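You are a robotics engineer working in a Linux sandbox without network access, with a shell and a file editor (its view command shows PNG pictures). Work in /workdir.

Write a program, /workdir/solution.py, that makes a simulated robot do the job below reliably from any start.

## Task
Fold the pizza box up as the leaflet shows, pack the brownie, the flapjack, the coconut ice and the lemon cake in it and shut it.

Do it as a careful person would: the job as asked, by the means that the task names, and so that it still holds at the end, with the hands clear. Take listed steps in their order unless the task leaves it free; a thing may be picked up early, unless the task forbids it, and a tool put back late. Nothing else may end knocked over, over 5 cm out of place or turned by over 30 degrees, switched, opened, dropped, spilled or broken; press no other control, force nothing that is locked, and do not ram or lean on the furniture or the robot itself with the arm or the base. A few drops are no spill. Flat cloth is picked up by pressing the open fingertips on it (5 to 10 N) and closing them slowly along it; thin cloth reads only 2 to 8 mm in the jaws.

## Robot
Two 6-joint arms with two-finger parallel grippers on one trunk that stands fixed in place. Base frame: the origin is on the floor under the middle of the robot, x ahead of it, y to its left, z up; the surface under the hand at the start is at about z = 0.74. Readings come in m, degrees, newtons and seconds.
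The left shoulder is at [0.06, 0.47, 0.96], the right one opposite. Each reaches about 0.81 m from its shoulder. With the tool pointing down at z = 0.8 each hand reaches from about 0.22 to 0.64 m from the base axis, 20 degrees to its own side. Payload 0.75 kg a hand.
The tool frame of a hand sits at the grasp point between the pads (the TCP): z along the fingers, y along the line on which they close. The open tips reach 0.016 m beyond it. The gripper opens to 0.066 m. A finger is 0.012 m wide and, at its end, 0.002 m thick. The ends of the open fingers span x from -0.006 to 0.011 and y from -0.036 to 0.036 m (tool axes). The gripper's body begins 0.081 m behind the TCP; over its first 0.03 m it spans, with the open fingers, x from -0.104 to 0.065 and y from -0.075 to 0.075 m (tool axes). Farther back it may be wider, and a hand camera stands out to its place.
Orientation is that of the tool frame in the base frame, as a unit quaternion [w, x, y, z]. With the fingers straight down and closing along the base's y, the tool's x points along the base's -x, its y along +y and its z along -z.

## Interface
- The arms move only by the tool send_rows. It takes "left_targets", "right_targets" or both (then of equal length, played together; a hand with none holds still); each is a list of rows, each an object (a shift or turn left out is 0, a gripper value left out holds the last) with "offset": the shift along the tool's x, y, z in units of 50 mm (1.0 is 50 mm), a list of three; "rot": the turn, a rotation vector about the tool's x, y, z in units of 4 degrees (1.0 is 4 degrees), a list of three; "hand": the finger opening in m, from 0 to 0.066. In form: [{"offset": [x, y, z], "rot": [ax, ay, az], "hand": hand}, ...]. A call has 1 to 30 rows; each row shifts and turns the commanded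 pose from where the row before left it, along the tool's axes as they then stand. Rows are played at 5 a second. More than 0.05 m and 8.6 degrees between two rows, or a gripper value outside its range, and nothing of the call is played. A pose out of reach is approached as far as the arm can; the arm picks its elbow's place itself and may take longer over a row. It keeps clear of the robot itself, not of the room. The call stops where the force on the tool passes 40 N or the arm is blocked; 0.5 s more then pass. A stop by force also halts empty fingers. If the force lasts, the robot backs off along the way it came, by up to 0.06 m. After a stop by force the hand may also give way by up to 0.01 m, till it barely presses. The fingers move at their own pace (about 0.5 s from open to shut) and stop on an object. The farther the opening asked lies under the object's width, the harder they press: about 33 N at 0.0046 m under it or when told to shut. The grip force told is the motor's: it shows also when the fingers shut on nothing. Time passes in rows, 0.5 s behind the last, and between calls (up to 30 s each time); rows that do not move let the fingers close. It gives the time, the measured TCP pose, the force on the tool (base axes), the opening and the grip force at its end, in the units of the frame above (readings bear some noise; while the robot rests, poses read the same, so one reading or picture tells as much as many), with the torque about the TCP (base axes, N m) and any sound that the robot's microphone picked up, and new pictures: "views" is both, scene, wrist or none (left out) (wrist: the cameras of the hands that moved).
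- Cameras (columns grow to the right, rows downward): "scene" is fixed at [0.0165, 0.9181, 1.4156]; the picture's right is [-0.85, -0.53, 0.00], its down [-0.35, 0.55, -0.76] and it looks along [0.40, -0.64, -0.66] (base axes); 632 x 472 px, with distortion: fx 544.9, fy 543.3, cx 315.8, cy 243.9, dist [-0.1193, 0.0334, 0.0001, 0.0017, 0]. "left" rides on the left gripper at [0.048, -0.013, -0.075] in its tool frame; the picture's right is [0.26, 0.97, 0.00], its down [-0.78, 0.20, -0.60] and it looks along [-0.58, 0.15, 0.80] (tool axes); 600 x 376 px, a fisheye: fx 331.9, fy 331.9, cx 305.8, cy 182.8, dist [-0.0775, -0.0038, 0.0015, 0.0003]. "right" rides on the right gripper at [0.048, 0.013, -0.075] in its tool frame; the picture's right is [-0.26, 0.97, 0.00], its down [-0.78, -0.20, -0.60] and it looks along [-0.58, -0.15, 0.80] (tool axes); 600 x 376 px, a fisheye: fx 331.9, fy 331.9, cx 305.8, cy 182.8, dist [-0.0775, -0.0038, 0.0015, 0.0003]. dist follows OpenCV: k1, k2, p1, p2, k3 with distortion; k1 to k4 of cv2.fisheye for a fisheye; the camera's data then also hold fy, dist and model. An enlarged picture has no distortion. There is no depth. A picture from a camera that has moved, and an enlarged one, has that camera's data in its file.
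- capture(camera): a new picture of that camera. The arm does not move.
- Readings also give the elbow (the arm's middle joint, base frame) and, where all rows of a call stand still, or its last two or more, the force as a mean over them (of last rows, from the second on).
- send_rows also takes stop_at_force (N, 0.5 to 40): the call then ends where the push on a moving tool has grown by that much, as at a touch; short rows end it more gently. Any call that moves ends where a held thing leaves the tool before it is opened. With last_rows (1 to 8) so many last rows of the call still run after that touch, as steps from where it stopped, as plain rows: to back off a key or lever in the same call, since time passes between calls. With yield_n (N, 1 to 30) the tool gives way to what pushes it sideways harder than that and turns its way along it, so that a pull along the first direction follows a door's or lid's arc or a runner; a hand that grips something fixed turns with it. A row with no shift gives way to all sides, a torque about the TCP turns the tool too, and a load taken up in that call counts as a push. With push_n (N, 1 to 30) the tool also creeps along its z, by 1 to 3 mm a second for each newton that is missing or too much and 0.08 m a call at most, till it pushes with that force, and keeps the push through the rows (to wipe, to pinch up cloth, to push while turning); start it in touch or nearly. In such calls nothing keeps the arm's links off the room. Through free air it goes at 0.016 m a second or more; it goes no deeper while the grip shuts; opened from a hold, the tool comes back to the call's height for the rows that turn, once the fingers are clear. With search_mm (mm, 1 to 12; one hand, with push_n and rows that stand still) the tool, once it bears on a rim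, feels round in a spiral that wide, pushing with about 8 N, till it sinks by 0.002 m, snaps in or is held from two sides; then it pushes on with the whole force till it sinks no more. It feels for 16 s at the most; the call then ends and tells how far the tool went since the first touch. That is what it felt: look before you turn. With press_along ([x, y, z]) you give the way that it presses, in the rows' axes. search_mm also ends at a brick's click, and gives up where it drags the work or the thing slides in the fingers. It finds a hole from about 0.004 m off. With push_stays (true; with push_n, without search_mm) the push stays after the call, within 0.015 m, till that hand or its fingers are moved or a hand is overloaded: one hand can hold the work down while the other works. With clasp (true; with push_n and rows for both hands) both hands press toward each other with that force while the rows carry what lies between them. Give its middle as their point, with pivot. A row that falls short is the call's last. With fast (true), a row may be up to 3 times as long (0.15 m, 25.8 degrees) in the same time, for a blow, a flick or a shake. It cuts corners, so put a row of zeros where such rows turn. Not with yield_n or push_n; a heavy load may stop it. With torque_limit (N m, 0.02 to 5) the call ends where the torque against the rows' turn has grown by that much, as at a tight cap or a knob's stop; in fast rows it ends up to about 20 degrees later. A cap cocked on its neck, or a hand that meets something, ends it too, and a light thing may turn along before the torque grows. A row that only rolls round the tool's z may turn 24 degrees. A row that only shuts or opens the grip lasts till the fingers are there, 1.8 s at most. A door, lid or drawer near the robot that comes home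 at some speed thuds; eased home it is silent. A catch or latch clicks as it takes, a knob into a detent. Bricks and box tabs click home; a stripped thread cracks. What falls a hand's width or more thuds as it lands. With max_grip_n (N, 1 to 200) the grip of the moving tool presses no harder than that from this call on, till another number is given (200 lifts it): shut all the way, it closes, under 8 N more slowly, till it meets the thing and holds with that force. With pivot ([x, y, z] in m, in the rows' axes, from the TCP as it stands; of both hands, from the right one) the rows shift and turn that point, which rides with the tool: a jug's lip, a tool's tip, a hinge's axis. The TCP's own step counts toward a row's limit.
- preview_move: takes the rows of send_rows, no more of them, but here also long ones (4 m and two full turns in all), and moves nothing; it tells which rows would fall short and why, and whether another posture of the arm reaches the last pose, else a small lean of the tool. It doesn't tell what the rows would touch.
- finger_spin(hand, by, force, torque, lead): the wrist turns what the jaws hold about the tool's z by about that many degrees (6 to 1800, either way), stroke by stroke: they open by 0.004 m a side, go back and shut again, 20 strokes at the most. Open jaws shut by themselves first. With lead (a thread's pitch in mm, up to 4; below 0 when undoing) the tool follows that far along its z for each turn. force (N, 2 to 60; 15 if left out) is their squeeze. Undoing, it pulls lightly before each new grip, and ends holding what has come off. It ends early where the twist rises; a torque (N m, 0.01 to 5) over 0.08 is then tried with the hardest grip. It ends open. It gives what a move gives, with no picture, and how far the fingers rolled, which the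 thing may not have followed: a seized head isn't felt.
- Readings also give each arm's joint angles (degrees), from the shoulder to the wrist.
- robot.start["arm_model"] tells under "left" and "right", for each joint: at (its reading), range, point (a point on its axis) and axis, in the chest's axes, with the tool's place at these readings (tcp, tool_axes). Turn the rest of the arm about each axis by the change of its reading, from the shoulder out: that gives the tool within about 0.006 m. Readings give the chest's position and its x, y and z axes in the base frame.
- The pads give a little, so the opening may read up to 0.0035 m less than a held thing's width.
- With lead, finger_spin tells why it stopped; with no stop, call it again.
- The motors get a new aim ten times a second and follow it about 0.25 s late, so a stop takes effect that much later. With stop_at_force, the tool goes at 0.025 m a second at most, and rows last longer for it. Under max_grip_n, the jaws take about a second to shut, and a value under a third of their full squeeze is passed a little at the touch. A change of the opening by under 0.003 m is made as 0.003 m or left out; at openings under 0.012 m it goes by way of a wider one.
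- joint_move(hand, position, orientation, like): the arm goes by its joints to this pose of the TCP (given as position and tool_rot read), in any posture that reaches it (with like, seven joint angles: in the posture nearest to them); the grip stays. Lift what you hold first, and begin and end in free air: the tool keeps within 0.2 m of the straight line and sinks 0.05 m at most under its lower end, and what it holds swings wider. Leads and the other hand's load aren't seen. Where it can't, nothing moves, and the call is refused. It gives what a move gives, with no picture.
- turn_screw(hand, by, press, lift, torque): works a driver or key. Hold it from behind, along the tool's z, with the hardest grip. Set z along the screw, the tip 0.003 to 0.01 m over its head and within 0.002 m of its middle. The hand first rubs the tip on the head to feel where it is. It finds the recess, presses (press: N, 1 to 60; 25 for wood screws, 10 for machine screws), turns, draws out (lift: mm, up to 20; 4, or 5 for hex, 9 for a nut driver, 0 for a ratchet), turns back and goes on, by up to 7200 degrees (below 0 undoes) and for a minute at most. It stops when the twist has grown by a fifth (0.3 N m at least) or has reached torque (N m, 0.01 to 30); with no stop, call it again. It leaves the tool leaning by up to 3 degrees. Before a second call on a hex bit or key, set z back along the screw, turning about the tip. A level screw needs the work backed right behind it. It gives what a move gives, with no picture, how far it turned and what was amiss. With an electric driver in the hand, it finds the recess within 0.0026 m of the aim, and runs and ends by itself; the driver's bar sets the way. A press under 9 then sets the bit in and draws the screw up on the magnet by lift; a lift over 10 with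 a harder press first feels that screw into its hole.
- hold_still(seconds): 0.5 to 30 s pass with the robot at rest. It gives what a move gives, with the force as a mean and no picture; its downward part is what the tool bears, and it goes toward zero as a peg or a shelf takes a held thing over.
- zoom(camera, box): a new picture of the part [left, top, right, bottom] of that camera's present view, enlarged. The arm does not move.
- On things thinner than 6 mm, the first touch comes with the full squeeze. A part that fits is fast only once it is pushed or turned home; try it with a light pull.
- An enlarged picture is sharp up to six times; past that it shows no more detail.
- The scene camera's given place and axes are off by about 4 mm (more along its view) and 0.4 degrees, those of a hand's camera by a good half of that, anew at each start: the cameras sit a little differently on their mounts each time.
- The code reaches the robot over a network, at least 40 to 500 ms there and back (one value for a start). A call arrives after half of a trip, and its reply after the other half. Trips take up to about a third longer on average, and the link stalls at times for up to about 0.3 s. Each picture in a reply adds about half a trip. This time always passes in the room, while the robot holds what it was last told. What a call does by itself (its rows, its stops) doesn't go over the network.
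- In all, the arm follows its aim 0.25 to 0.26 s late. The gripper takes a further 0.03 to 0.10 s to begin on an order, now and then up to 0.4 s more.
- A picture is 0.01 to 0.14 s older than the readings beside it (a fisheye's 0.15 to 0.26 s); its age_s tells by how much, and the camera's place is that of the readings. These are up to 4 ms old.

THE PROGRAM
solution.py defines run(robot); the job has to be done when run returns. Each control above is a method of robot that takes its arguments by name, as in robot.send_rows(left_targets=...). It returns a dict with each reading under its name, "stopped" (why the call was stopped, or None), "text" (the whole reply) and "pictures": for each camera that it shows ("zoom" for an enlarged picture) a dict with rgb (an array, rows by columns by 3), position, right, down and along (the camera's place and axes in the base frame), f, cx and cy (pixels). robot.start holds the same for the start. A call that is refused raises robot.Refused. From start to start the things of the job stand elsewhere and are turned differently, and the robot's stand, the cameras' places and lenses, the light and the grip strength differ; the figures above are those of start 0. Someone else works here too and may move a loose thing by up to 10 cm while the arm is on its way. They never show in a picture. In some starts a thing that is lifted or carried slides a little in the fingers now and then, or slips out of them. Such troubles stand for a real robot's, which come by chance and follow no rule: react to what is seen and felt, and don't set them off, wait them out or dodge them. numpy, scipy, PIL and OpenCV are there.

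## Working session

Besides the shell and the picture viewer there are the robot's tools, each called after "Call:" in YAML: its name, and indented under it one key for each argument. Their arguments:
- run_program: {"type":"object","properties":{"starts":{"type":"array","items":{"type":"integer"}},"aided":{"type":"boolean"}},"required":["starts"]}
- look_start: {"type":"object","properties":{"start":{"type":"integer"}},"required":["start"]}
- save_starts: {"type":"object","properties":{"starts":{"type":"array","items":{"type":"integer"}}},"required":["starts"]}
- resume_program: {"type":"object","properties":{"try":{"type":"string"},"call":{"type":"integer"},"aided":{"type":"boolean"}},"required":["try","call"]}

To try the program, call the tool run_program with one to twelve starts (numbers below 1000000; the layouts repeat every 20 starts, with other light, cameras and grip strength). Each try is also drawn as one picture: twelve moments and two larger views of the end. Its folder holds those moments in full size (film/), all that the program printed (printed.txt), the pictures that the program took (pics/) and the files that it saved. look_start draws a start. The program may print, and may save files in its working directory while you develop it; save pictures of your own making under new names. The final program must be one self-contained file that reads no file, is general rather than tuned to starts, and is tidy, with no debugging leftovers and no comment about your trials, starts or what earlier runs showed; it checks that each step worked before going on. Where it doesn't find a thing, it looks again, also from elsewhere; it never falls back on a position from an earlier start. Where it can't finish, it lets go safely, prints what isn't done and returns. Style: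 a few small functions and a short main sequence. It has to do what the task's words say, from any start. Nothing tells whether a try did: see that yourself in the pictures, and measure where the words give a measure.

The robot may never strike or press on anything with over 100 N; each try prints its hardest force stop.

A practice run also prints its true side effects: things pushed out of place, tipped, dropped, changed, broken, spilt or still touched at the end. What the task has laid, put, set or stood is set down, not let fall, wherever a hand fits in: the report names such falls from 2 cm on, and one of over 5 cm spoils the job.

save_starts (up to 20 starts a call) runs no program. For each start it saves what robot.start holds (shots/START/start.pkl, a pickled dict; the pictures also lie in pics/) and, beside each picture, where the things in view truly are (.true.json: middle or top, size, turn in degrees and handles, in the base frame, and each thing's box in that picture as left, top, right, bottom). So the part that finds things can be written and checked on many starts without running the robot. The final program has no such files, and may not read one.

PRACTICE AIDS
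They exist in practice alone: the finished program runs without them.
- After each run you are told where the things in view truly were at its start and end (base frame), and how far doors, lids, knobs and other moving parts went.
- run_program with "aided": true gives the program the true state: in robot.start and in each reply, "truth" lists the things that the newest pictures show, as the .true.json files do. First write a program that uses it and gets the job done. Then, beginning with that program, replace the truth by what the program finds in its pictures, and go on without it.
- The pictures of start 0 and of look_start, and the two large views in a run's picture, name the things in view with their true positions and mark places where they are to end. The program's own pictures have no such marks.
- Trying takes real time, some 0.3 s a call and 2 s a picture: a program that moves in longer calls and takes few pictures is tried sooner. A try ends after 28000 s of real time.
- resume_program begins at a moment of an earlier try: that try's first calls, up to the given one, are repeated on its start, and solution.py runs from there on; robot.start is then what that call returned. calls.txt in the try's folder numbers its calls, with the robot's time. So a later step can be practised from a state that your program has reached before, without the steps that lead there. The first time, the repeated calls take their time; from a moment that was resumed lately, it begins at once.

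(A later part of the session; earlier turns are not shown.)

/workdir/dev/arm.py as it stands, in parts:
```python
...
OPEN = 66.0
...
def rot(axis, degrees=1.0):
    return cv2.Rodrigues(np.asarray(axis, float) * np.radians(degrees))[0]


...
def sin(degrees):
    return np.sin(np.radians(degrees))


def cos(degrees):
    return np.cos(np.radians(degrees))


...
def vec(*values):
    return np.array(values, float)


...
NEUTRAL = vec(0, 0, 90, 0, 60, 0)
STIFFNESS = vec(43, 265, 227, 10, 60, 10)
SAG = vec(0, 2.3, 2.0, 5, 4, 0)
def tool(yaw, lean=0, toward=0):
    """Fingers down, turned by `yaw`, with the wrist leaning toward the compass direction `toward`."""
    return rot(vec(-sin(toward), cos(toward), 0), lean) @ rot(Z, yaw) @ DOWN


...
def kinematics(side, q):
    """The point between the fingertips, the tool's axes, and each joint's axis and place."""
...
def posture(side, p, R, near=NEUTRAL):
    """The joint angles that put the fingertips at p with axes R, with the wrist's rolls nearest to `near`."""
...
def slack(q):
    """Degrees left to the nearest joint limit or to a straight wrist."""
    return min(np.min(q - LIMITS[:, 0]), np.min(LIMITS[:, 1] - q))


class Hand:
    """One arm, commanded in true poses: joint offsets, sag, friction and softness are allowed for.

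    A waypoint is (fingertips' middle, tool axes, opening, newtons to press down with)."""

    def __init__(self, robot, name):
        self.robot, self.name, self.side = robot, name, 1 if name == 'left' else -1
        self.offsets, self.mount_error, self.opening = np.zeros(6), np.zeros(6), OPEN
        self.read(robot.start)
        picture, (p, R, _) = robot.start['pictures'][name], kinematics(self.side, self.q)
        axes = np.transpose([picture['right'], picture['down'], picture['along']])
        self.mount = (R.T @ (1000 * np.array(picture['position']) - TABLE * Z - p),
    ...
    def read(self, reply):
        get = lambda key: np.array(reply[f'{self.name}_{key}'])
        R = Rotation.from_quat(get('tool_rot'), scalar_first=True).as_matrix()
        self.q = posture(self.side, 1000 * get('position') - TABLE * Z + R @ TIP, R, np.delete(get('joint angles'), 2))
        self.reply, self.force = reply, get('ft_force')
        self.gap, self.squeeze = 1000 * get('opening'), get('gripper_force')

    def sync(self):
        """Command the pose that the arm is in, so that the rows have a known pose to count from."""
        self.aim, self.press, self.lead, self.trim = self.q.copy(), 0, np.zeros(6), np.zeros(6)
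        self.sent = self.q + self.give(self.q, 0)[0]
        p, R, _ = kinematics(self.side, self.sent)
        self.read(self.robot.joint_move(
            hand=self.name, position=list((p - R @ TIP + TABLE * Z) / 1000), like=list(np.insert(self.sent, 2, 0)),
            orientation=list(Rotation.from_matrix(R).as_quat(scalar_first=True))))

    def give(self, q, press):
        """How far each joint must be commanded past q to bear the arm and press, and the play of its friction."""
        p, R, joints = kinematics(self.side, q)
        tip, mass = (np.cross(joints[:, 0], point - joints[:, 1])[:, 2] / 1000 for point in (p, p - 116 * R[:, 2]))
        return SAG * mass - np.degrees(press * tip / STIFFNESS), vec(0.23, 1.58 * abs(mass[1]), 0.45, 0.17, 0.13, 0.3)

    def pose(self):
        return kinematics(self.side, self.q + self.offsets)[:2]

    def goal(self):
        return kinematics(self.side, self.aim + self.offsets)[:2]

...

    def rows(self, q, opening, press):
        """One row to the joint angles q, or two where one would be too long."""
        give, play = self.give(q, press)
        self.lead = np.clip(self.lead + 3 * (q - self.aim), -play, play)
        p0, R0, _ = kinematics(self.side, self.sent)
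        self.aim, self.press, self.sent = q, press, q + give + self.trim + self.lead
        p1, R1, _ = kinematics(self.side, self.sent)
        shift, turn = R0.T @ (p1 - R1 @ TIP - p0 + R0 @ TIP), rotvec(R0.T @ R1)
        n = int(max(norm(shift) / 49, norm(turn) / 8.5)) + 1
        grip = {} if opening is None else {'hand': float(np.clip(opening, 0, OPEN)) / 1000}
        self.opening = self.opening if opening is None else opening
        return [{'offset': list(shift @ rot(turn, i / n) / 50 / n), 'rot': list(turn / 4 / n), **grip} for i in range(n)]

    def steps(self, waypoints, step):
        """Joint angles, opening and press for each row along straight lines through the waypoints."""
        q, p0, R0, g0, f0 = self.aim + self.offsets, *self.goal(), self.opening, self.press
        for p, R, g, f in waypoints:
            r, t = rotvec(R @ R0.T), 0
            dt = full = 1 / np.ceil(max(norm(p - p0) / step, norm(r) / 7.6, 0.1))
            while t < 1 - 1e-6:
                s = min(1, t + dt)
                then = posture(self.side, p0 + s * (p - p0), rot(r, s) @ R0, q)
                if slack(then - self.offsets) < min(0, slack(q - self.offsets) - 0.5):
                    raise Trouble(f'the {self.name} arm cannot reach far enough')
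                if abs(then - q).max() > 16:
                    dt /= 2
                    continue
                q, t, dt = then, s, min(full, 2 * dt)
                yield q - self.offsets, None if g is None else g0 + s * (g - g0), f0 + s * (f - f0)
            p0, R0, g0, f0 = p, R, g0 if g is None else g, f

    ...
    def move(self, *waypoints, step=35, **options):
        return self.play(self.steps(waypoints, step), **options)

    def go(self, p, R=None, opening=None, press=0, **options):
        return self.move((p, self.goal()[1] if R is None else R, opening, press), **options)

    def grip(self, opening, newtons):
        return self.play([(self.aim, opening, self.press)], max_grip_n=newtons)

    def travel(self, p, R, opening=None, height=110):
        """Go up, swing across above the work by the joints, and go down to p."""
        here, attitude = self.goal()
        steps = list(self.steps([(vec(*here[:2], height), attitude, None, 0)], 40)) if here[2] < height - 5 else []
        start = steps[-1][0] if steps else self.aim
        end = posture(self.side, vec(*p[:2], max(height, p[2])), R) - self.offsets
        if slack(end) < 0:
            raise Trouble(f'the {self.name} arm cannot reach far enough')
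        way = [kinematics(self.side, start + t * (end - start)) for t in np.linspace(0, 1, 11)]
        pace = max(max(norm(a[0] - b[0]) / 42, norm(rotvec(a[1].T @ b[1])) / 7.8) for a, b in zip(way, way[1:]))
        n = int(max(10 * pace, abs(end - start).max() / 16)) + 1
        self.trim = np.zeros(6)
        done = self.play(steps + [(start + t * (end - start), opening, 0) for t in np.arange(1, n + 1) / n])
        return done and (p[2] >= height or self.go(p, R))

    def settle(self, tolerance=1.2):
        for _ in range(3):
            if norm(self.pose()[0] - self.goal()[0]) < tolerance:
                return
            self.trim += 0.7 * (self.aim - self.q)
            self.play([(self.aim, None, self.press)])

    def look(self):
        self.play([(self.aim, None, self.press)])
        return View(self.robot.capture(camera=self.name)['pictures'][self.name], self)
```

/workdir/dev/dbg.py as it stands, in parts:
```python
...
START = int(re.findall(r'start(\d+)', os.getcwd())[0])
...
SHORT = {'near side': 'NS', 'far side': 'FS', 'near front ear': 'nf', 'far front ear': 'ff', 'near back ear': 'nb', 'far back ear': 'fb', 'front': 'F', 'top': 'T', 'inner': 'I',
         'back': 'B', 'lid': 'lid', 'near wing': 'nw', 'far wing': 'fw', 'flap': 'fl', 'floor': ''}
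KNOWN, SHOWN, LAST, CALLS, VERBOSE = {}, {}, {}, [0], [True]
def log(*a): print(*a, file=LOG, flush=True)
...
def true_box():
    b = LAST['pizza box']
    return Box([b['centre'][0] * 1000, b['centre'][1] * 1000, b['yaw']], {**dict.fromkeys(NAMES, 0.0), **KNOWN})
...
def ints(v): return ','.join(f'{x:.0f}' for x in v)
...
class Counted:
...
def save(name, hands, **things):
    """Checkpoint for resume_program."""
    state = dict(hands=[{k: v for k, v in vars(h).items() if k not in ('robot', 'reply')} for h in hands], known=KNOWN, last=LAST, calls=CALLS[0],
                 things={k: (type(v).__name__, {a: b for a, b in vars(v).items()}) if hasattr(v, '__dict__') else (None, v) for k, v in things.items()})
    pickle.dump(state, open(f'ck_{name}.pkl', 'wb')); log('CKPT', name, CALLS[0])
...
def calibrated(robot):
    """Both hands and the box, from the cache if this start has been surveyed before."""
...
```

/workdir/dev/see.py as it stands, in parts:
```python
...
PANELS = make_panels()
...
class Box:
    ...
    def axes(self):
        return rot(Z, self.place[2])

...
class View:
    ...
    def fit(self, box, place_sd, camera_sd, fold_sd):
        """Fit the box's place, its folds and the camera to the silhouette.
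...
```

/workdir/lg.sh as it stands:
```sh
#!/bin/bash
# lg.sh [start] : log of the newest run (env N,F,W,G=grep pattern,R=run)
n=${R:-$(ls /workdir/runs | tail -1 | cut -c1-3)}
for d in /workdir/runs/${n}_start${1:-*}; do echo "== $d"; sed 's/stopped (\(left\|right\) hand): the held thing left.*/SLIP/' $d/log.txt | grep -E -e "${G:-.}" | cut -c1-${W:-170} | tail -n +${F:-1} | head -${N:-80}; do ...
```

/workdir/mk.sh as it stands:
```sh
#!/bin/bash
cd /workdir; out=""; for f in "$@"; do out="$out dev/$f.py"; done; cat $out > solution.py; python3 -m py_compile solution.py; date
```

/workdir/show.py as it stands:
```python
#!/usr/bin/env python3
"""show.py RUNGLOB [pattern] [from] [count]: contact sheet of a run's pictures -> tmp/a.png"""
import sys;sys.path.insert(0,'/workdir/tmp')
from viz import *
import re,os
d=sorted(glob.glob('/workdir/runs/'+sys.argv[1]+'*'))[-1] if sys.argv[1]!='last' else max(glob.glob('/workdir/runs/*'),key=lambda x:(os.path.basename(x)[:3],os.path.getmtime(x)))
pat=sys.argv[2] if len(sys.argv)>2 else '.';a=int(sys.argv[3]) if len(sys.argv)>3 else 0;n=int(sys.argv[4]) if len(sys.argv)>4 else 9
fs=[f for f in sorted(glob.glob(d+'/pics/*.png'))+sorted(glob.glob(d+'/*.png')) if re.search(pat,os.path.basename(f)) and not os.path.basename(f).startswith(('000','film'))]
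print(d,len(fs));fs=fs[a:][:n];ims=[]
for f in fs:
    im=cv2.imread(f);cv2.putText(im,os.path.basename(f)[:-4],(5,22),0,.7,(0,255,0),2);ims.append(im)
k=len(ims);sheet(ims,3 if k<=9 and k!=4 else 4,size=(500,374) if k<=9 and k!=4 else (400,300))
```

View /workdir/tmp/a.png

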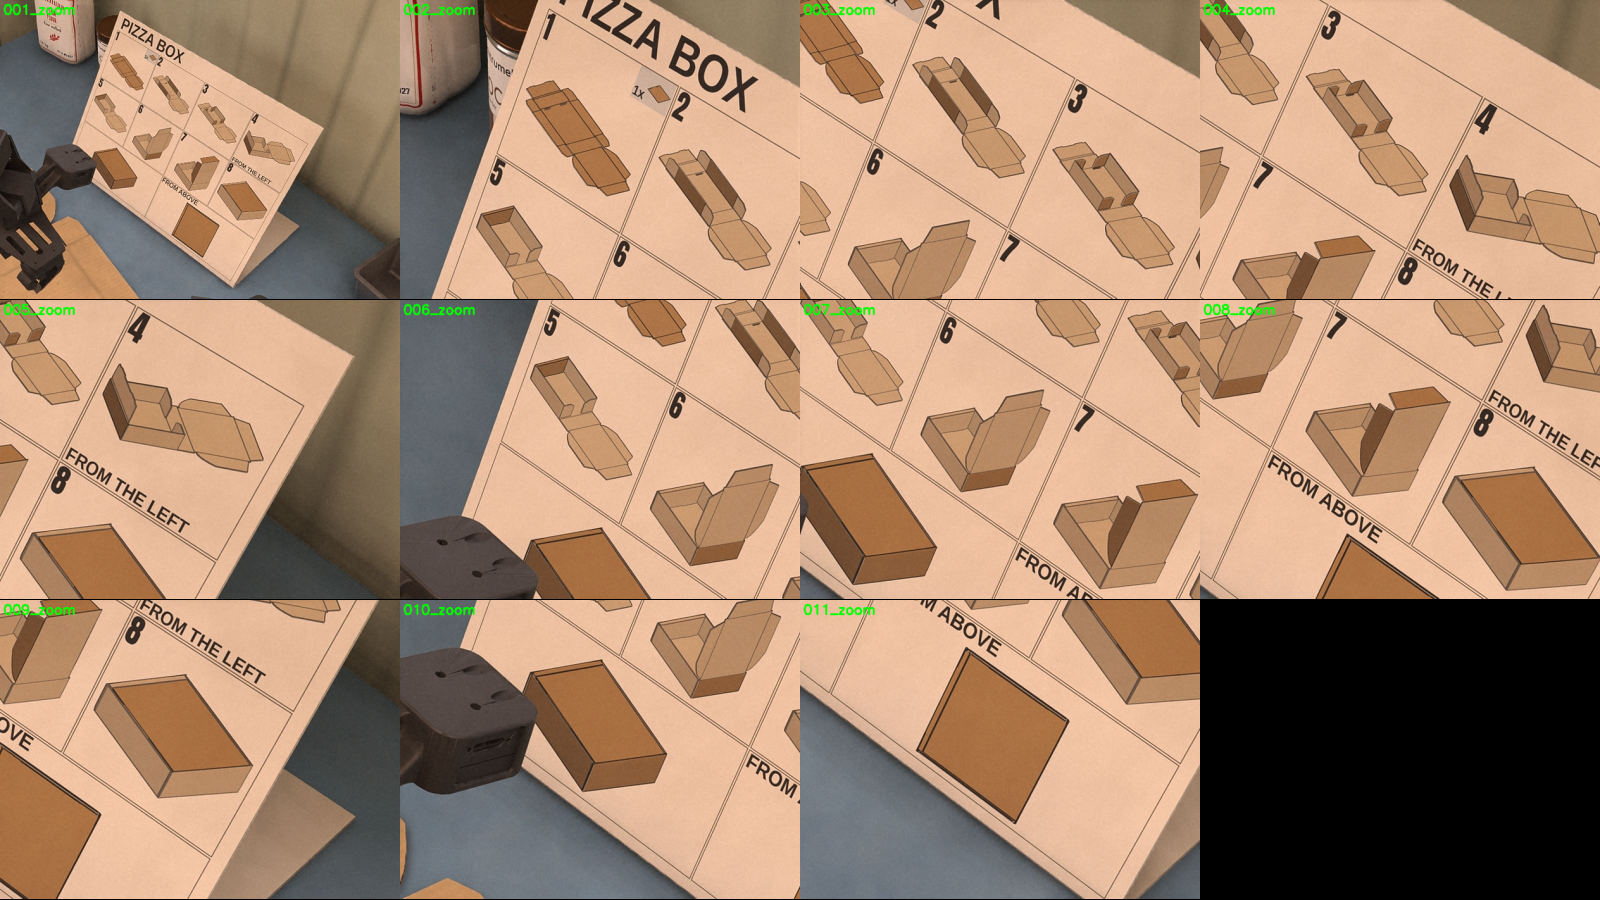

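```bash
cd /workdir
python3 - <<'EOF'
s=open('dev/arm.py').read()
s=s.replace('''    A waypoint is (fingertips' middle, tool axes, opening, newtons to press down with)."""''','''    A waypoint is (fingertips' middle, tool axes, opening, load), with the load as `push` gives it."""''')
s=s.replace('''class Hand:''','''def push(force, lever=0 * X):
    """The load of a force (N) that the hand is to exert at `lever` from the fingertips' middle."""
    return np.r_[force, np.cross(lever, force) / 1000]


FREE = push(0 * X)


class Hand:''')
s=s.replace("self.aim, self.press, self.lead, self.trim = self.q.copy(), 0, np.zeros(6), np.zeros(6)","self.aim, self.load, self.lead, self.trim = self.q.copy(), FREE, np.zeros(6), np.zeros(6)")
s=s.replace("self.give(self.q, 0)[0]","self.give(self.q, FREE)[0]")
a=s.index("    def give(self, q, press):"); b=s.index("    def pose(self):")
s=s[:a]+'''    def give(self, q, load):
        """How far each joint must be commanded past q to bear the arm and the load, and the play of its friction."""
        p, R, joints = kinematics(self.side, q)
        tip, mass = (np.cross(joints[:, 0], point - joints[:, 1]) / 1000 for point in (p, p - 116 * R[:, 2]))
        bend = np.degrees(np.c_[tip, joints[:, 0]] @ load / STIFFNESS)
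        return SAG * mass[:, 2] + bend, vec(0.23, 1.58 * abs(mass[1, 2]), 0.45, 0.17, 0.13, 0.3)

'''+s[b:]
s=s.replace("opening, press):","opening, load):").replace("self.give(q, press)","self.give(q, load)").replace("self.aim, self.press, self.sent = q, press,","self.aim, self.load, self.sent = q, load,")
s=s.replace("self.press","self.load").replace("opening and press","opening and load").replace("opening=None, press=0, **options","opening=None, load=FREE, **options").replace("opening, press), **options","opening, load), **options")
s=s.replace("attitude, None, 0)]","attitude, None, FREE)]").replace("opening, 0) for t","opening, FREE) for t")
open('dev/arm.py','w').write(s)
EOF
grep -n "press" dev/arm.py
cat > dev/ops.py <<'EOF'


# ------------------------------------------------------------------ creasing a flap with one hand
WIDTH = {'side': 51.5, 'wing': 44.4, 'flap': 42.5, 'inner': 55.4}


def straddle(box, name, twist, inside, lean, gap, press=0, opening=None, z=0):
    """A waypoint with one fingertip on the card, `inside` from a flap's crease, and the other beyond the flap."""
    _, crease, outward, _ = PANELS['top' if name == 'inner' else name]
    heading = box.place[2] + outward
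    e = vec(cos(heading), sin(heading), 0)
    n = e * cos(lean) + Z * sin(lean)
    R = rot(n, twist * max(lean, 0)) @ tool(box.place[2] - (90 if outward % 180 == 0 else 0), lean, heading + 180)
    anchor = box.at(*crease, z + 3 + 2 * sin(max(lean, 0))) - inside * e
    return anchor + n * gap / 2, R, gap if opening is None else opening, push(-press * (Z + DRAG * e), -n * gap / 2)


def ease(hand, way):
    q, least = NEUTRAL, 99
    for p, R, *_ in way:
        q = posture(hand.side, p, R, q)
        least = min(least, slack(q))
    return least


def springback(angle):
    return max(0, 0.58 * (angle - 12))


def choose_twist(hand, box, name):
    return max((0, 0.4, -0.4), key=lambda twist: min(14, ease(
        hand, [straddle(box, name, twist, 12, lean, 60) for lean in range(0, 46, 5)])))


def pinch_up(hand, box, name, twist, top=45):
    """Pinch a low flap's edge against a fingertip pressed on the card, and raise it by leaning the hand."""
    width, rest = WIDTH[name.split()[-1]], fold_of(box, name)
    inside, low = 61.5 - width * cos(rest), -3 if rest < 6 else 2
    at = lambda *pose, **more: straddle(box, name, twist, inside, *pose, **more)
    angle = lambda lean: lean + np.degrees(np.arcsin(min(0.9, sin(rest) + inside / width * sin(lean))))
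    gap = lambda lean: inside * cos(lean) + width * cos(angle(lean) - lean)
    hand.move(at(low, OPEN, z=width * sin(rest) + 10), max_grip_n=GRIP)
    hand.settle()
    hand.move(at(low, OPEN), at(low, OPEN, PRESS))
    hand.move(at(low, gap(0), PRESS, gap(0) - 8))
    hand.grip(gap(0) - 8, GRIP)
    inside += np.clip(hand.gap - gap(0), -4, 4)
    leans = np.linspace(low, top, 10)[1:]
    if hand.move(*[at(lean, gap(lean), PRESS, gap(lean) - 5) for lean in leans]):
        back = [lean for lean in leans[::-1] if angle(lean) > springback(angle(top))]
        hand.move(*[at(lean, gap(lean), PRESS, gap(lean) - 5) for lean in back], at(back[-1], OPEN, PRESS / 2))
    p, R = hand.goal()
    hand.move((p + 5 * Z, R, OPEN, FREE), (p - 45 * R[:, 2], R, OPEN, FREE))


def overfold(hand, box, name, twist, dwell=2):
    """Fold a half raised flap far over toward a fingertip pressed on the card, so that it springs back to upright."""
    width, rest = WIDTH[name.split()[-1]], fold_of(box, name)
    inside = min(36, 58 - width * cos(rest))
    at = lambda *pose, **more: straddle(box, name, twist, inside, *pose, **more)
    way = [at(lean, gap, PRESS) for lean, gap in ((2, OPEN), (12, 54), (30, 44), (45, 34), (45, 12))]
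    hand.move(at(2, OPEN, z=width * sin(rest) + 10), max_grip_n=16)
    hand.settle()
    if hand.move(at(2, OPEN), *way, step=4):
        hand.robot.hold_still(seconds=dwell)
        hand.move(*way[::-1], step=6)
    p, R = hand.goal()
    hand.move((p + 5 * Z, R, OPEN, FREE), (p - 60 * R[:, 2], R, OPEN, FREE))


def fold_of(box, name):
    return box.folds[name] + (box.folds['top'] if name == 'inner' else 0)


def crease(hand, box, name, enough, dwell=2):
    for _ in range(8):
        twist = choose_twist(hand, box, name)
        hand.travel(*straddle(box, name, twist, 20, 0, OPEN, z=120)[:3])
        locate(box, hand)
        if fold_of(box, name) >= enough:
            return
        if fold_of(box, name) < 38:
            pinch_up(hand, box, name, twist)
        else:
            overfold(hand, box, name, twist, dwell)
EOF
cat > dev/e1.py <<'EOF'
PRESS, GRIP, DRAG = 19, 11, 0.3
def locate(box, hand):
    view = hand.look()
    box.folds.update(KNOWN)
    seen, nudge, cov, support = view.fit(box, (8, 3), (0.5, 0.15), {})
    t = true_box().place
    box.place = seen.place if support > 40 and abs(seen.place - t).max() < 5 else t
    log('  seen', seen.place - t, 'n', support, {SHORT[k]: round(v) for k, v in KNOWN.items() if abs(v) > 1})
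def run(robot):
    robot = Counted(robot)
    left, right, box = calibrated(robot)
    for name in ('far side', 'near side') if START == 18 else ('far wing', 'near wing', 'flap'):
        log('---', name)
        crease(left, box, name, 70)
    save('sides', (left, right), box=box)
EOF
./mk.sh arm see cal ops dbg e1
```

```text
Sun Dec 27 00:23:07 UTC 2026
```

Call:
run_program:
  starts: [18,78]
  aided: true

```text
start 18: the program ran to its end; ended at 221 s after 215 calls; force stops 4, the hardest at 40 N; side effects: none; picture: runs/023_start18/film.png
truly, at the start (base frame, m): pizza box middle [0.392, 0.191, 0.741], turned 3.0 degrees; brownie middle [0.499, -0.299, 0.759], turned -117.0 degrees; pizza box inside top [0.392, 0.192, 0.743], turned 3.0 degrees; flapjack middle [0.537, -0.222, 0.759], turned -115.0 degrees; coconut ice middle [0.409, -0.255, 0.759], turned -113.0 degrees; lemon cake middle [0.448, -0.178, 0.759], turned -116.0 degrees; pizza box left front ear middle [0.285, 0.068, 0.741], turned to -0.0 degrees (shut 90.0, open 0.0); square cake slab middle [0.473, -0.238, 0.744], turned -116.0 degrees; pizza box front wall middle [0.397, 0.074, 0.741], turned to -0.0 degrees (shut 90.0, open 0.0); pizza box wall top middle [0.398, 0.045, 0.741], turned to -0.0 degrees (shut 90.0, open 0.0); pizza box left side middle [0.28, 0.186, 0.741], turned to 0.0 degrees (shut 90.0, open 0.0); pizza box inner wall middle [0.399, 0.016, 0.741], turned to 0.0 degrees (shut 90.0, open 0.0); pizza box right front ear middle [0.509, 0.078, 0.741], turned to -0.0 degrees (shut 90.0, open 0.0); pizza box left back ear middle [0.275, 0.302, 0.741], turned to 0.0 degrees (shut 90.0, open 0.0); pizza box right side middle [0.504, 0.196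, 0.741], turned to 0.0 degrees (shut 90.0, open 0.0); pizza box back wall middle [0.386, 0.308, 0.741], turned to -0.0 degrees (shut 90.0, open 0.0)
truly, at the end (base frame, m): pizza box middle [0.265, 0.117, 0.741], turned 14.0 degrees; brownie middle [0.499, -0.299, 0.759], turned -117.0 degrees; pizza box inside top [0.265, 0.119, 0.743], turned 14.0 degrees; flapjack middle [0.537, -0.222, 0.759], turned -115.0 degrees; coconut ice middle [0.409, -0.255, 0.759], turned -113.0 degrees; lemon cake middle [0.448, -0.178, 0.759], turned -116.0 degrees; pizza box left front ear middle [0.185, -0.024, 0.742], turned to 0.2 degrees (shut 90.0, open 0.0); pizza box front wall middle [0.293, 0.003, 0.742], turned to 0.3 degrees (shut 90.0, open 0.0); pizza box back wall middle [0.237, 0.231, 0.742], turned to 0.0 degrees (shut 90.0, open 0.0); pizza box wall top middle [0.3, -0.025, 0.742], turned to -0.2 degrees (shut 90.0, open 0.0); pizza box inner wall middle [0.307, -0.053, 0.742], turned to -0.1 degrees (shut 90.0, open 0.0); pizza box right side middle [0.374, 0.144, 0.742], turned to 0.8 degrees (shut 90.0, open 0.0); pizza box right front ear middle [0.402, 0.03, 0.742], turned to 0.4 degrees (shut 90.0, open 0.0); pizza box right back ear middle [0.346, 0.257, 0.742], turned to 0.6 degrees (shut 90.0, open 0.0); pizza box lid middle [0.211, 0.34, 0.742], turned to -0.1 degrees (shut 90.0, open 0.0); square cake slab middle [0.473, -0.238, 0.744], turned -116.0 degrees
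truly, parts that move: pizza box left front ear turns from 90 (shut) to 0 (open) degrees: -0 at the start, -0 to 0.3 on the way, 0.2 at the end; pizza box front wall turns from 90 (shut) to 0 (open) degrees: -0 at the start, -0 to 0.6 on the way, 0.3 at the end; pizza box wall top turns from 90 (shut) to 0 (open) degrees: -0 at the start, -0.2 to -0 on the way, -0.2 at the end; pizza box left side turns from 90 (shut) to 0 (open) degrees: 0 at the start, 0 to 0.3 on the way, 0.2 at the end; pizza box inner wall turns from 90 (shut) to 0 (open) degrees: 0 at the start, -0.1 to 0 on the way, -0.1 at the end; pizza box right front ear turns from 90 (shut) to 0 (open) degrees: -0 at the start, -0 to 0.4 on the way, 0.4 at the end; pizza box left back ear turns from 90 (shut) to 0 (open) degrees: 0 at the start, 0 to 0.3 on the way, 0.2 at the end; pizza box right side turns from 90 (shut) to 0 (open) degrees: 0 at the start, 0 to 0.9 on the way, 0.8 at the end

start 78: the program ran to its end; ended at 280 s after 247 calls; force stops 1, the hardest at 46 N; side effects: none; picture: runs/023_start78/film.png
truly, at the start (base frame, m): pizza box middle [0.392, 0.191, 0.741], turned 3.0 degrees; brownie middle [0.499, -0.299, 0.759], turned -117.0 degrees; pizza box inside top [0.392, 0.192, 0.743], turned 3.0 degrees; flapjack middle [0.537, -0.222, 0.759], turned -115.0 degrees; coconut ice middle [0.409, -0.255, 0.759], turned -113.0 degrees; lemon cake middle [0.448, -0.178, 0.759], turned -116.0 degrees; square cake slab middle [0.473, -0.238, 0.744], turned -116.0 degrees; pizza box left front ear middle [0.285, 0.068, 0.741], turned to -0.0 degrees (shut 90.0, open 0.0); pizza box wall top middle [0.398, 0.045, 0.741], turned to -0.0 degrees (shut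 90.0, open 0.0); pizza box inner wall middle [0.399, 0.016, 0.741], turned to 0.0 degrees (shut 90.0, open 0.0); pizza box front wall middle [0.397, 0.074, 0.741], turned to -0.0 degrees (shut 90.0, open 0.0); pizza box left side middle [0.28, 0.186, 0.741], turned to 0.0 degrees (shut 90.0, open 0.0); pizza box right front ear middle [0.509, 0.078, 0.741], turned to -0.0 degrees (shut 90.0, open 0.0); pizza box left back ear middle [0.275, 0.302, 0.741], turned to 0.0 degrees (shut 90.0, open 0.0); pizza box right side middle [0.504, 0.196, 0.741], turned to 0.0 degrees (shut 90.0, open 0.0); pizza box back wall middle [0.386, 0.308, 0.741], turned to -0.0 degrees (shut 90.0, open 0.0)
truly, at the end (base frame, m): pizza box middle [0.408, 0.132, 0.741], turned 21.0 degrees; brownie middle [0.499, -0.299, 0.759], turned -117.0 degrees; pizza box inside top [0.407, 0.134, 0.743], turned 21.0 degrees; flapjack middle [0.537, -0.222, 0.759], turned -115.0 degrees; coconut ice middle [0.409, -0.255, 0.759], turned -113.0 degrees; lemon cake middle [0.448, -0.178, 0.759], turned -116.0 degrees; pizza box lid flap middle [0.297, 0.428, 0.763], turned to 88.0 degrees (shut 90.0, open 0.0); pizza box lid middle [0.327, 0.347, 0.741], turned to 0.0 degrees (shut 90.0, open 0.0); pizza box right lid wing middle [0.421, 0.386, 0.744], turned to 7.3 degrees (shut 90.0, open 0.0); pizza box left lid wing middle [0.231, 0.314, 0.742], turned to 1.0 degrees (shut 90.0, open 0.0); pizza box back wall middle [0.367, 0.242, 0.741], turned to -0.0 degrees (shut 90.0, open 0.0); pizza box right back ear middle [0.472, 0.281, 0.742], turned to 0.0 degrees (shut 90.0, open 0.0); pizza box left back ear middle [0.262, 0.202, 0.742], turned to 0.1 degrees (shut 90.0, open 0.0); square cake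 slab middle [0.473, -0.238, 0.744], turned -116.0 degrees; pizza box right side middle [0.513, 0.172, 0.742], turned to 0.2 degrees (shut 90.0, open 0.0); pizza box left side middle [0.303, 0.093, 0.742], turned to 0.4 degrees (shut 90.0, open 0.0)
truly, parts that move: pizza box left front ear turns from 90 (shut) to 0 (open) degrees: -0 at the start, -0 to -0 on the way, -0 at the end; pizza box wall top turns from 90 (shut) to 0 (open) degrees: -0 at the start, -0 to -0 on the way, -0 at the end; pizza box inner wall turns from 90 (shut) to 0 (open) degrees: 0 at the start, 0 to 0 on the way, 0 at the end; pizza box front wall turns from 90 (shut) to 0 (open) degrees: -0 at the start, -0 to -0 on the way, -0 at the end; pizza box left side turns from 90 (shut) to 0 (open) degrees: 0 at the start, 0 to 0.4 on the way, 0.4 at the end; pizza box right front ear turns from 90 (shut) to 0 (open) degrees: -0 at the start, -0 to -0 on the way, -0 at the end; pizza box left back ear turns from 90 (shut) to 0 (open) degrees: 0 at the start, 0 to 0.1 on the way, 0.1 at the end; pizza box right side turns from 90 (shut) to 0 (open) degrees: 0 at the start, 0 to 0.2 on the way, 0.2 at the end
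```

```bash
cd /workdir && N=34 ./lg.sh 18; N=36 ./lg.sh 78
```

```text
== /workdir/runs/023_start18
--- far side
l#5 @493,197,123 e-0,-0,0 F0,0,2 M2,1 a0,1 g66.1/0 
  seen [ 1.2  0.5 -0.6] n 119 {}
l#8 @503,196,11 e-2,1,0 F-3,2,2 M-2,1 a3,-1 g66.1/0 
l#9 @503,196,11 e0,-1,-1 F-4,2,1 M1,-2 a-1,1 g66.1/0 
l#10 @503,196,11 e1,-0,-1 F-2,2,0 M3,-1 a-1,-0 g66.1/0 
l#11 @503,196,1 e1,-1,2 F-1,4,22 M20,-66 a-1,-2 g65.8/0 
l#12 @500,196,1 e1,-1,2 F10,0,15 M14,12 a-3,-4 g56.3/7 [391,191,3] 
l#13 @500,196,1 e1,-1,2 F10,1,16 M14,7 a-3,-4 g56.3/6 
l#14 @493,196,24 e-11,-2,-2 F2,1,27 M24,21 a-39,27 g49.0/0 [382,185,5] 
l#15 @504,196,17 e-10,-5,-0 F-6,4,22 M22,76 a-7,18 g65.8/0 [380,184,4] 
l#16 @486,195,58 e1,-1,1 F2,-3,-2 M-2,-6 a-3,-1 g66.1/0 [382,184,4] 
l#17 @493,196,123 e-1,2,-2 F-4,2,-0 M3,-4 a0,-1 g66.1/0 
  seen [1.5 0.4 0.3] n 102 {}
l#20 @493,193,11 e-2,0,-0 F-3,2,2 M4,5 a1,3 g66.1/0 
l#21 @493,193,11 e1,-1,-1 F-3,1,0 M0,8 a-0,-1 g66.1/0 
l#22 @493,193,11 e1,-1,-1 F-2,0,1 M3,3 a-2,-1 g66.1/0 
l#23 @493,193,11 e1,-0,-1 F-3,0,0 M-2,-2 a-1,0 g66.1/0 
l#24 @493,193,1 e1,-0,2 F-1,5,22 M13,-73 a-0,-2 g65.8/0 
l#25 @490,192,1 e2,-0,2 F9,1,16 M6,-6 a1,-4 g57.0/7 
l#26 @490,192,1 e2,-0,2 F8,1,16 M6,-9 a1,-4 g57.0/7 
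l#27 @483,192,24 e-13,-4,-3 F8,-1,24 M12,3 a-40,28 g46.9/0 [370,178,6] 
l#29 @479,188,19 e-0,-0,0 F-1,0,0 M5,4 a2,-2 g58.4/0 [366,179,5] 
l#30 @459,186,60 e1,1,-1 F3,-2,-2 M-2,-6 a-2,-0 g66.1/0 
l#31 @483,192,123 e-0,2,-1 F-3,3,-1 M0,3 a1,1 g66.1/0 
  seen [1.3 1.  0.2] n 75 {}
l#34 @476,190,12 e-1,-0,0 F1,1,1 M4,-1 a1,3 g66.1/0 
l#35 @476,190,1 e-1,-0,2 F1,4,28 M22,-95 a3,0 g65.5/0 
l#36 @474,190,1 e2,0,2 F9,0,18 M13,42 a1,-5 g57.7/3 
l#37 @474,190,1 e1,-0,2 F9,1,18 M15,30 a1,-5 g57.4/10 
l#38 @467,189,24 e-13,-4,-2 F8,-0,27 M15,14 a-42,31 g49.7/0 [354,172,7] 
l#39 @478,190,17 e-13,-6,-0 F-7,5,21 M8,63 a-10,19 g65.5/0 [352,171,7] 
l#40 @460,188,58 e-0,1,-0 F3,-2,-1 M-3,-6 a-1,-1 g66.1/0 [354,172,7] 
l#41 @466,189,123 e-1,-0,-1 F-4,2,-0 M2,-3 a-1,-0 g66.1/0 
== /workdir/runs/023_start78
--- far wing
l#5 @477,440,123 e1,2,-2 F3,-0,0 M-1,5 a-1,-0 g66.0/0 
  seen [-0.5  0.7 -0.6] n 210 {}
l#8 @478,441,11 e-1,-0,3 F-4,-1,1 M5,3 a-0,-1 g66.0/0 
l#9 @478,441,11 e1,-0,-1 F-3,-0,1 M0,-5 a-0,-1 g66.0/0 
l#10 @478,441,11 e1,-0,-1 F-2,-1,1 M-3,2 a1,-2 g66.0/0 
l#11 @478,441,11 e1,-0,-1 F-0,0,1 M-4,5 a1,-2 g66.0/0 
l#12 @478,441,1 e1,0,1 F1,1,23 M11,-72 a0,-1 g65.7/0 
l#13 @476,440,1 e-0,1,0 F9,0,15 M0,31 a1,-5 g57.7/10 [391,191,3] 
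l#14 @476,440,1 e-1,1,0 F10,0,15 M3,13 a1,-5 g57.7/10 [390,191,3] 
l#15 @468,440,23 e-10,1,-2 F2,-2,26 M-6,15 a-33,9 g47.4/0 [393,189,4] 
l#16 @479,441,17 e-7,-0,-0 F-12,-1,24 M-16,84 a-6,9 g65.4/0 [392,189,4] 
l#17 @462,432,58 e1,1,-1 F2,-0,-2 M-4,-6 a1,-0 g65.7/0 [393,190,4] 
l#18 @476,440,123 e-1,-0,-2 F-4,-1,-0 M1,-2 a1,-2 g65.7/0 
  seen [-0.5  0.4 -0.2] n 210 {}
l#21 @474,441,12 e-2,-2,-2 F-3,0,1 M2,1 a2,3 g65.7/0 
l#22 @474,441,12 e-0,0,-2 F-2,0,0 M2,-6 a-2,1 g65.7/0 
l#23 @474,441,12 e1,1,-1 F-1,-0,0 M0,-1 a-1,-2 g65.7/0 
l#24 @474,441,12 e-1,1,-1 F-1,0,0 M0,-7 a-1,5 g65.7/0 
l#25 @474,441,1 e-1,2,1 F1,2,19 M12,-61 a0,2 g65.4/0 
l#26 @471,441,1 e-1,2,0 F7,0,11 M2,-26 a1,-1 g54.2/4 [390,189,4] 
l#27 @471,441,1 e-1,2,0 F8,0,11 M5,-14 a2,-2 g54.2/3 
l#28 @463,441,23 e-10,2,-2 F5,-2,21 M-12,10 a-29,11 g48.4/0 [389,188,5] 
l#29 @475,441,17 e-8,-0,-0 F-8,-2,15 M-17,54 a-6,8 g66.0/0 [388,187,5] 
l#30 @458,433,58 e-0,0,3 F3,-1,-2 M-5,-3 a5,-1 g66.0/0 [389,188,5] 
l#31 @471,441,123 e-1,1,0 F-3,1,-0 M3,-2 a2,2 g66.0/0 
  seen [-0.2  0.3  0.2] n 194 {}
l#34 @464,441,11 e0,-2,1 F1,-0,0 M2,2 a-2,2 g66.0/0 
l#35 @464,441,11 e-0,-1,-0 F-0,-0,0 M0,-1 a-1,1 g66.0/0 
l#36 @464,441,1 e-1,-0,1 F-0,0,27 M11,-95 a3,1 g65.4/0 
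l#37 @461,441,1 e1,-0,1 F8,0,14 M7,24 a1,-4 g58.6/10 [388,188,5] 
l#38 @461,441,1 e1,-0,1 F9,0,14 M3,17 a1,-4 g58.3/10 
l#39 @453,440,23 e-8,0,-2 F6,-3,27 M-9,12 a-34,7 g48.4/0 [390,186,6] 
l#40 @464,441,17 e-6,-2,-0 F-7,-2,16 M-12,52 a-13,6 g65.7/0 [388,186,6] 
l#41 @447,432,58 e-2,1,-1 F3,-1,-2 M-3,-4 a-1,-1 g66.0/0 [389,187,6] 
l#42 @461,441,123 e-2,-1,-2 F-3,0,0 M1,-1 a0,1 g66.0/0 
```

```bash
cd /workdir && cat > dev/e1.py <<'EOF'
PRESS, GRIP, DRAG = 19, 11, 0.3
def locate(box, hand):
    view = hand.look()
    box.folds.update(KNOWN)
    seen, nudge, cov, support = view.fit(box, (8, 3), (0.5, 0.15), {})
    t = true_box().place
    box.place = seen.place if support > 40 and abs(seen.place - t).max() < 5 else t
    log('  seen', seen.place - t, 'n', support, {SHORT[k]: round(v) for k, v in KNOWN.items() if abs(v) > 1})
def run(robot):
    global DRAG
    robot = Counted(robot)
    hand, right, box = calibrated(robot)
    for name, share, drag, low, G, pics in [('far side', 1, .3, -3, 11, 1), ('far side', 0, .3, -3, 13, 1), ('far side', 0, 0, -3, 13, 0), ('near side', 0, .3, -3, 13, 0),('far wing', 0.4, .3, -4, 13, 0)]:
        log('---', name, share, drag, low, G); DRAG = drag
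        VERBOSE[0] = False
        twist = choose_twist(hand, box, name)
        hand.travel(*straddle(box, name, twist, 20, 0, OPEN, z=120)[:3]); locate(box, hand)
        width, rest = WIDTH[name.split()[-1]], fold_of(box, name)
        inside = 62.5 - width * cos(rest)
        def at(*pose, **more):
            p, R, g, load = straddle(box, name, twist, inside, *pose, **more)
            return p, R, g, load * vec(1, 1, 1, *[max(share, min(1, (pose[0] - low) / 4))] * 3)
        angle = lambda lean: lean + np.degrees(np.arcsin(min(0.9, sin(rest) + inside / width * sin(lean))))
        gap = lambda lean: inside * cos(lean) + width * cos(angle(lean) - lean) - 2
        e = box.axes() @ X * np.sign(PANELS[name][1][0])
        def tell():
            p, R = hand.pose(); n = R[:, 1] * np.sign(R[:, 1] @ e); c = true_box().at(*PANELS[name][1])
            A, O = p - n * hand.gap / 2 - c, p + n * hand.gap / 2 - c
            log(f'lean {np.degrees(np.arcsin(n[2])):.1f} th {KNOWN[name]:.1f} g{hand.gap:.1f}/{hand.squeeze:.0f} A {A @ e:.1f},{A[2]:.1f} O {O @ e:.1f},{O[2]:.1f} F{ints(hand.force)} M{ints(100*np.array(hand.reply["left_moment"]))}')
        shot = lambda: pics and robot.zoom(camera='left', box=[150, 130, 480, 340])
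        hand.move(at(low, OPEN, z=10), max_grip_n=G); hand.settle()
        hand.move(at(low, OPEN), at(low, OPEN, PRESS)); tell(); shot()
        hand.move(at(low, gap(0), PRESS, gap(0) - 8)); hand.grip(gap(0) - 8, G); tell(); shot()
        for lean in (2, 8, 14, 20):
            hand.move(at(lean, gap(lean), PRESS, gap(lean) - 6)); tell()
            if lean == 2: shot()
            if KNOWN[name] < lean - 4: break
        p, R = hand.goal()
        hand.move((p + 5 * Z, R, OPEN, FREE), (p - 45 * R[:, 2], R, OPEN, FREE))
EOF
./mk.sh arm see cal ops dbg e1
```

```text
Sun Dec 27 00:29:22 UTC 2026
```

Call:
run_program:
  starts: [18]
  aided: true

```text
start 18: the program ran to its end; ended at 70 s after 76 calls; force stops 0; side effects: none; picture: runs/024_start18/film.png
truly, at the start (base frame, m): pizza box middle [0.392, 0.191, 0.741], turned 3.0 degrees; brownie middle [0.499, -0.299, 0.759], turned -117.0 degrees; pizza box inside top [0.392, 0.192, 0.743], turned 3.0 degrees; flapjack middle [0.537, -0.222, 0.759], turned -115.0 degrees; coconut ice middle [0.409, -0.255, 0.759], turned -113.0 degrees; lemon cake middle [0.448, -0.178, 0.759], turned -116.0 degrees; pizza box left front ear middle [0.285, 0.068, 0.741], turned to -0.0 degrees (shut 90.0, open 0.0); square cake slab middle [0.473, -0.238, 0.744], turned -116.0 degrees; pizza box front wall middle [0.397, 0.074, 0.741], turned to -0.0 degrees (shut 90.0, open 0.0); pizza box wall top middle [0.398, 0.045, 0.741], turned to -0.0 degrees (shut 90.0, open 0.0); pizza box left side middle [0.28, 0.186, 0.741], turned to 0.0 degrees (shut 90.0, open 0.0); pizza box inner wall middle [0.399, 0.016, 0.741], turned to 0.0 degrees (shut 90.0, open 0.0); pizza box right front ear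 middle [0.509, 0.078, 0.741], turned to -0.0 degrees (shut 90.0, open 0.0); pizza box left back ear middle [0.275, 0.302, 0.741], turned to 0.0 degrees (shut 90.0, open 0.0); pizza box right side middle [0.504, 0.196, 0.741], turned to 0.0 degrees (shut 90.0, open 0.0); pizza box back wall middle [0.386, 0.308, 0.741], turned to -0.0 degrees (shut 90.0, open 0.0)
truly, at the end (base frame, m): pizza box middle [0.358, 0.186, 0.742], turned 2.0 degrees; brownie middle [0.499, -0.299, 0.759], turned -117.0 degrees; pizza box inside top [0.358, 0.188, 0.743], turned 2.0 degrees; flapjack middle [0.537, -0.222, 0.759], turned -115.0 degrees; coconut ice middle [0.409, -0.255, 0.759], turned -113.0 degrees; lemon cake middle [0.448, -0.178, 0.759], turned -116.0 degrees; pizza box right lid wing middle [0.45, 0.423, 0.742], turned to 0.9 degrees (shut 90.0, open 0.0); pizza box lid middle [0.349, 0.415, 0.741], turned to 0.0 degrees (shut 90.0, open 0.0); pizza box right back ear middle [0.465, 0.308, 0.742], turned to 0.3 degrees (shut 90.0, open 0.0); pizza box lid flap middle [0.344, 0.523, 0.742], turned to 0.2 degrees (shut 90.0, open 0.0); pizza box back wall middle [0.353, 0.303, 0.742], turned to -0.1 degrees (shut 90.0, open 0.0); pizza box left lid wing middle [0.247, 0.414, 0.742], turned to 0.3 degrees (shut 90.0, open 0.0); pizza box right side middle [0.47, 0.191, 0.742], turned to 0.1 degrees (shut 90.0, open 0.0); pizza box left back ear middle [0.242, 0.298, 0.742], turned to 0.5 degrees (shut 90.0, open 0.0); pizza box left side middle [0.246, 0.181, 0.742], turned to 0.3 degrees (shut 90.0, open 0.0); square cake slab middle [0.473, -0.238, 0.744], turned -116.0 degrees
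truly, parts that move: pizza box left front ear turns from 90 (shut) to 0 (open) degrees: -0 at the start, -0 to -0 on the way, 0 at the end; pizza box front wall turns from 90 (shut) to 0 (open) degrees: -0 at the start, -0 to 0.2 on the way, 0.1 at the end; pizza box wall top turns from 90 (shut) to 0 (open) degrees: -0 at the start, -0 to -0 on the way, 0 at the end; pizza box left side turns from 90 (shut) to 0 (open) degrees: 0 at the start, 0 to 0.3 on the way, 0.3 at the end; pizza box inner wall turns from 90 (shut) to 0 (open) degrees: 0 at the start, 0 to 0 on the way, 0 at the end; pizza box right front ear turns from 90 (shut) to 0 (open) degrees: -0 at the start, -0 to 0.1 on the way, 0.1 at the end; pizza box left back ear turns from 90 (shut) to 0 (open) degrees: 0 at the start, 0 to 0.5 on the way, 0.5 at the end; pizza box right side turns from 90 (shut) to 0 (open) degrees: 0 at the start, 0 to 12.9 on the way, 0.1 at the end
```

```bash
cd /workdir && ./lg.sh 18; ./show.py last zoom 0 6
```

```text
== /workdir/runs/024_start18
--- far side 1 0.3 -3 11
  seen [ 1.4  0.1 -0.5] n 121 {}
lean -3.2 th 0.0 g65.8/0 A -9.5,5.0 O 56.2,1.4 F-2,6,23 M10,-75,21
lean -2.8 th 0.1 g54.9/8 A -2.6,4.2 O 52.3,1.6 F6,3,14 M-1,-27,4
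lean 0.6 th 0.9 g55.6/1 A -3.3,4.0 O 52.3,4.6 F2,4,18 M8,48,-10
lean 5.6 th 0.7 g53.2/0 A -3.5,4.5 O 49.5,9.7 F4,3,17 M8,46,-22
--- far side 0 0.3 -3 13
  seen [ 1.7  0.1 -0.1] n 77 {}
lean -3.2 th 0.7 g66.1/0 A -10.4,5.2 O 55.6,1.5 F7,3,21 M27,-82,-8
lean -3.6 th 0.2 g53.9/4 A -1.2,5.1 O 52.6,1.8 F11,1,13 M16,-43,-8
lean 0.6 th 3.7 g53.2/2 A -1.0,4.3 O 52.2,4.9 F7,0,12 M4,40,1
lean 6.0 th 8.2 g52.8/2 A -1.3,4.4 O 51.2,9.9 F7,2,13 M5,43,-18
lean 11.7 th 0.2 g52.8/0 A -1.4,4.6 O 50.2,15.3 F6,0,13 M14,27,-5
--- far side 0 0 -3 13
  seen [ 1.9  0.8 -0.3] n 75 {}
lean -2.5 th 0.2 g64.8/0 A -8.9,4.2 O 55.9,1.3 F-3,1,21 M0,-56,6
lean -2.2 th 0.3 g60.2/12 A -8.1,4.1 O 52.0,1.8 F5,-1,14 M3,39,-17
lean 3.2 th 6.9 g58.4/10 A -6.8,4.2 O 51.5,7.5 F5,-4,9 M3,35,16
lean 8.3 th 12.9 g58.1/10 A -6.2,4.6 O 51.3,13.0 F5,-3,9 M5,47,-10
lean 13.9 th 0.1 g53.6/0 A -5.3,4.6 O 46.7,17.5 F4,-2,10 M2,24,2
--- near side 0 0.3 -3 13
  seen [ 2.   0.  -0.1] n 113 {}
lean -3.1 th 0.0 g66.1/0 A -12.5,10.9 O 53.5,7.3 F-0,1,2 M-15,16,-7
lean -3.2 th 0.0 g52.2/0 A -6.3,10.8 O 45.8,7.9 F-1,0,0 M-3,7,3
lean 1.1 th 0.2 g53.2/0 A -5.9,4.1 O 47.3,5.1 F-10,0,21 M7,-42,-3
lean 6.1 th 0.3 g53.2/0 A -7.0,4.2 O 45.9,9.9 F-8,-0,20 M-5,-46,-12
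--- far wing 0.4 0.3 -4 13
  seen [0.5 2.2 0.3] n 142 {}
lean -4.4 th 0.1 g65.5/0 A -19.2,5.5 O 46.1,0.4 F-2,-0,22 M4,-75,-1
lean -3.6 th 0.0 g54.6/4 A -8.6,4.2 O 45.9,0.7 F12,0,11 M3,-42,-7
lean 0.6 th 4.1 g53.6/2 A -7.3,3.2 O 46.3,3.7 F7,-0,11 M0,38,0
lean 6.5 th 0.9 g52.2/0 A -7.9,3.4 O 44.0,9.3 F4,1,13 M2,29,-13
/workdir/runs/024_start18 6
```

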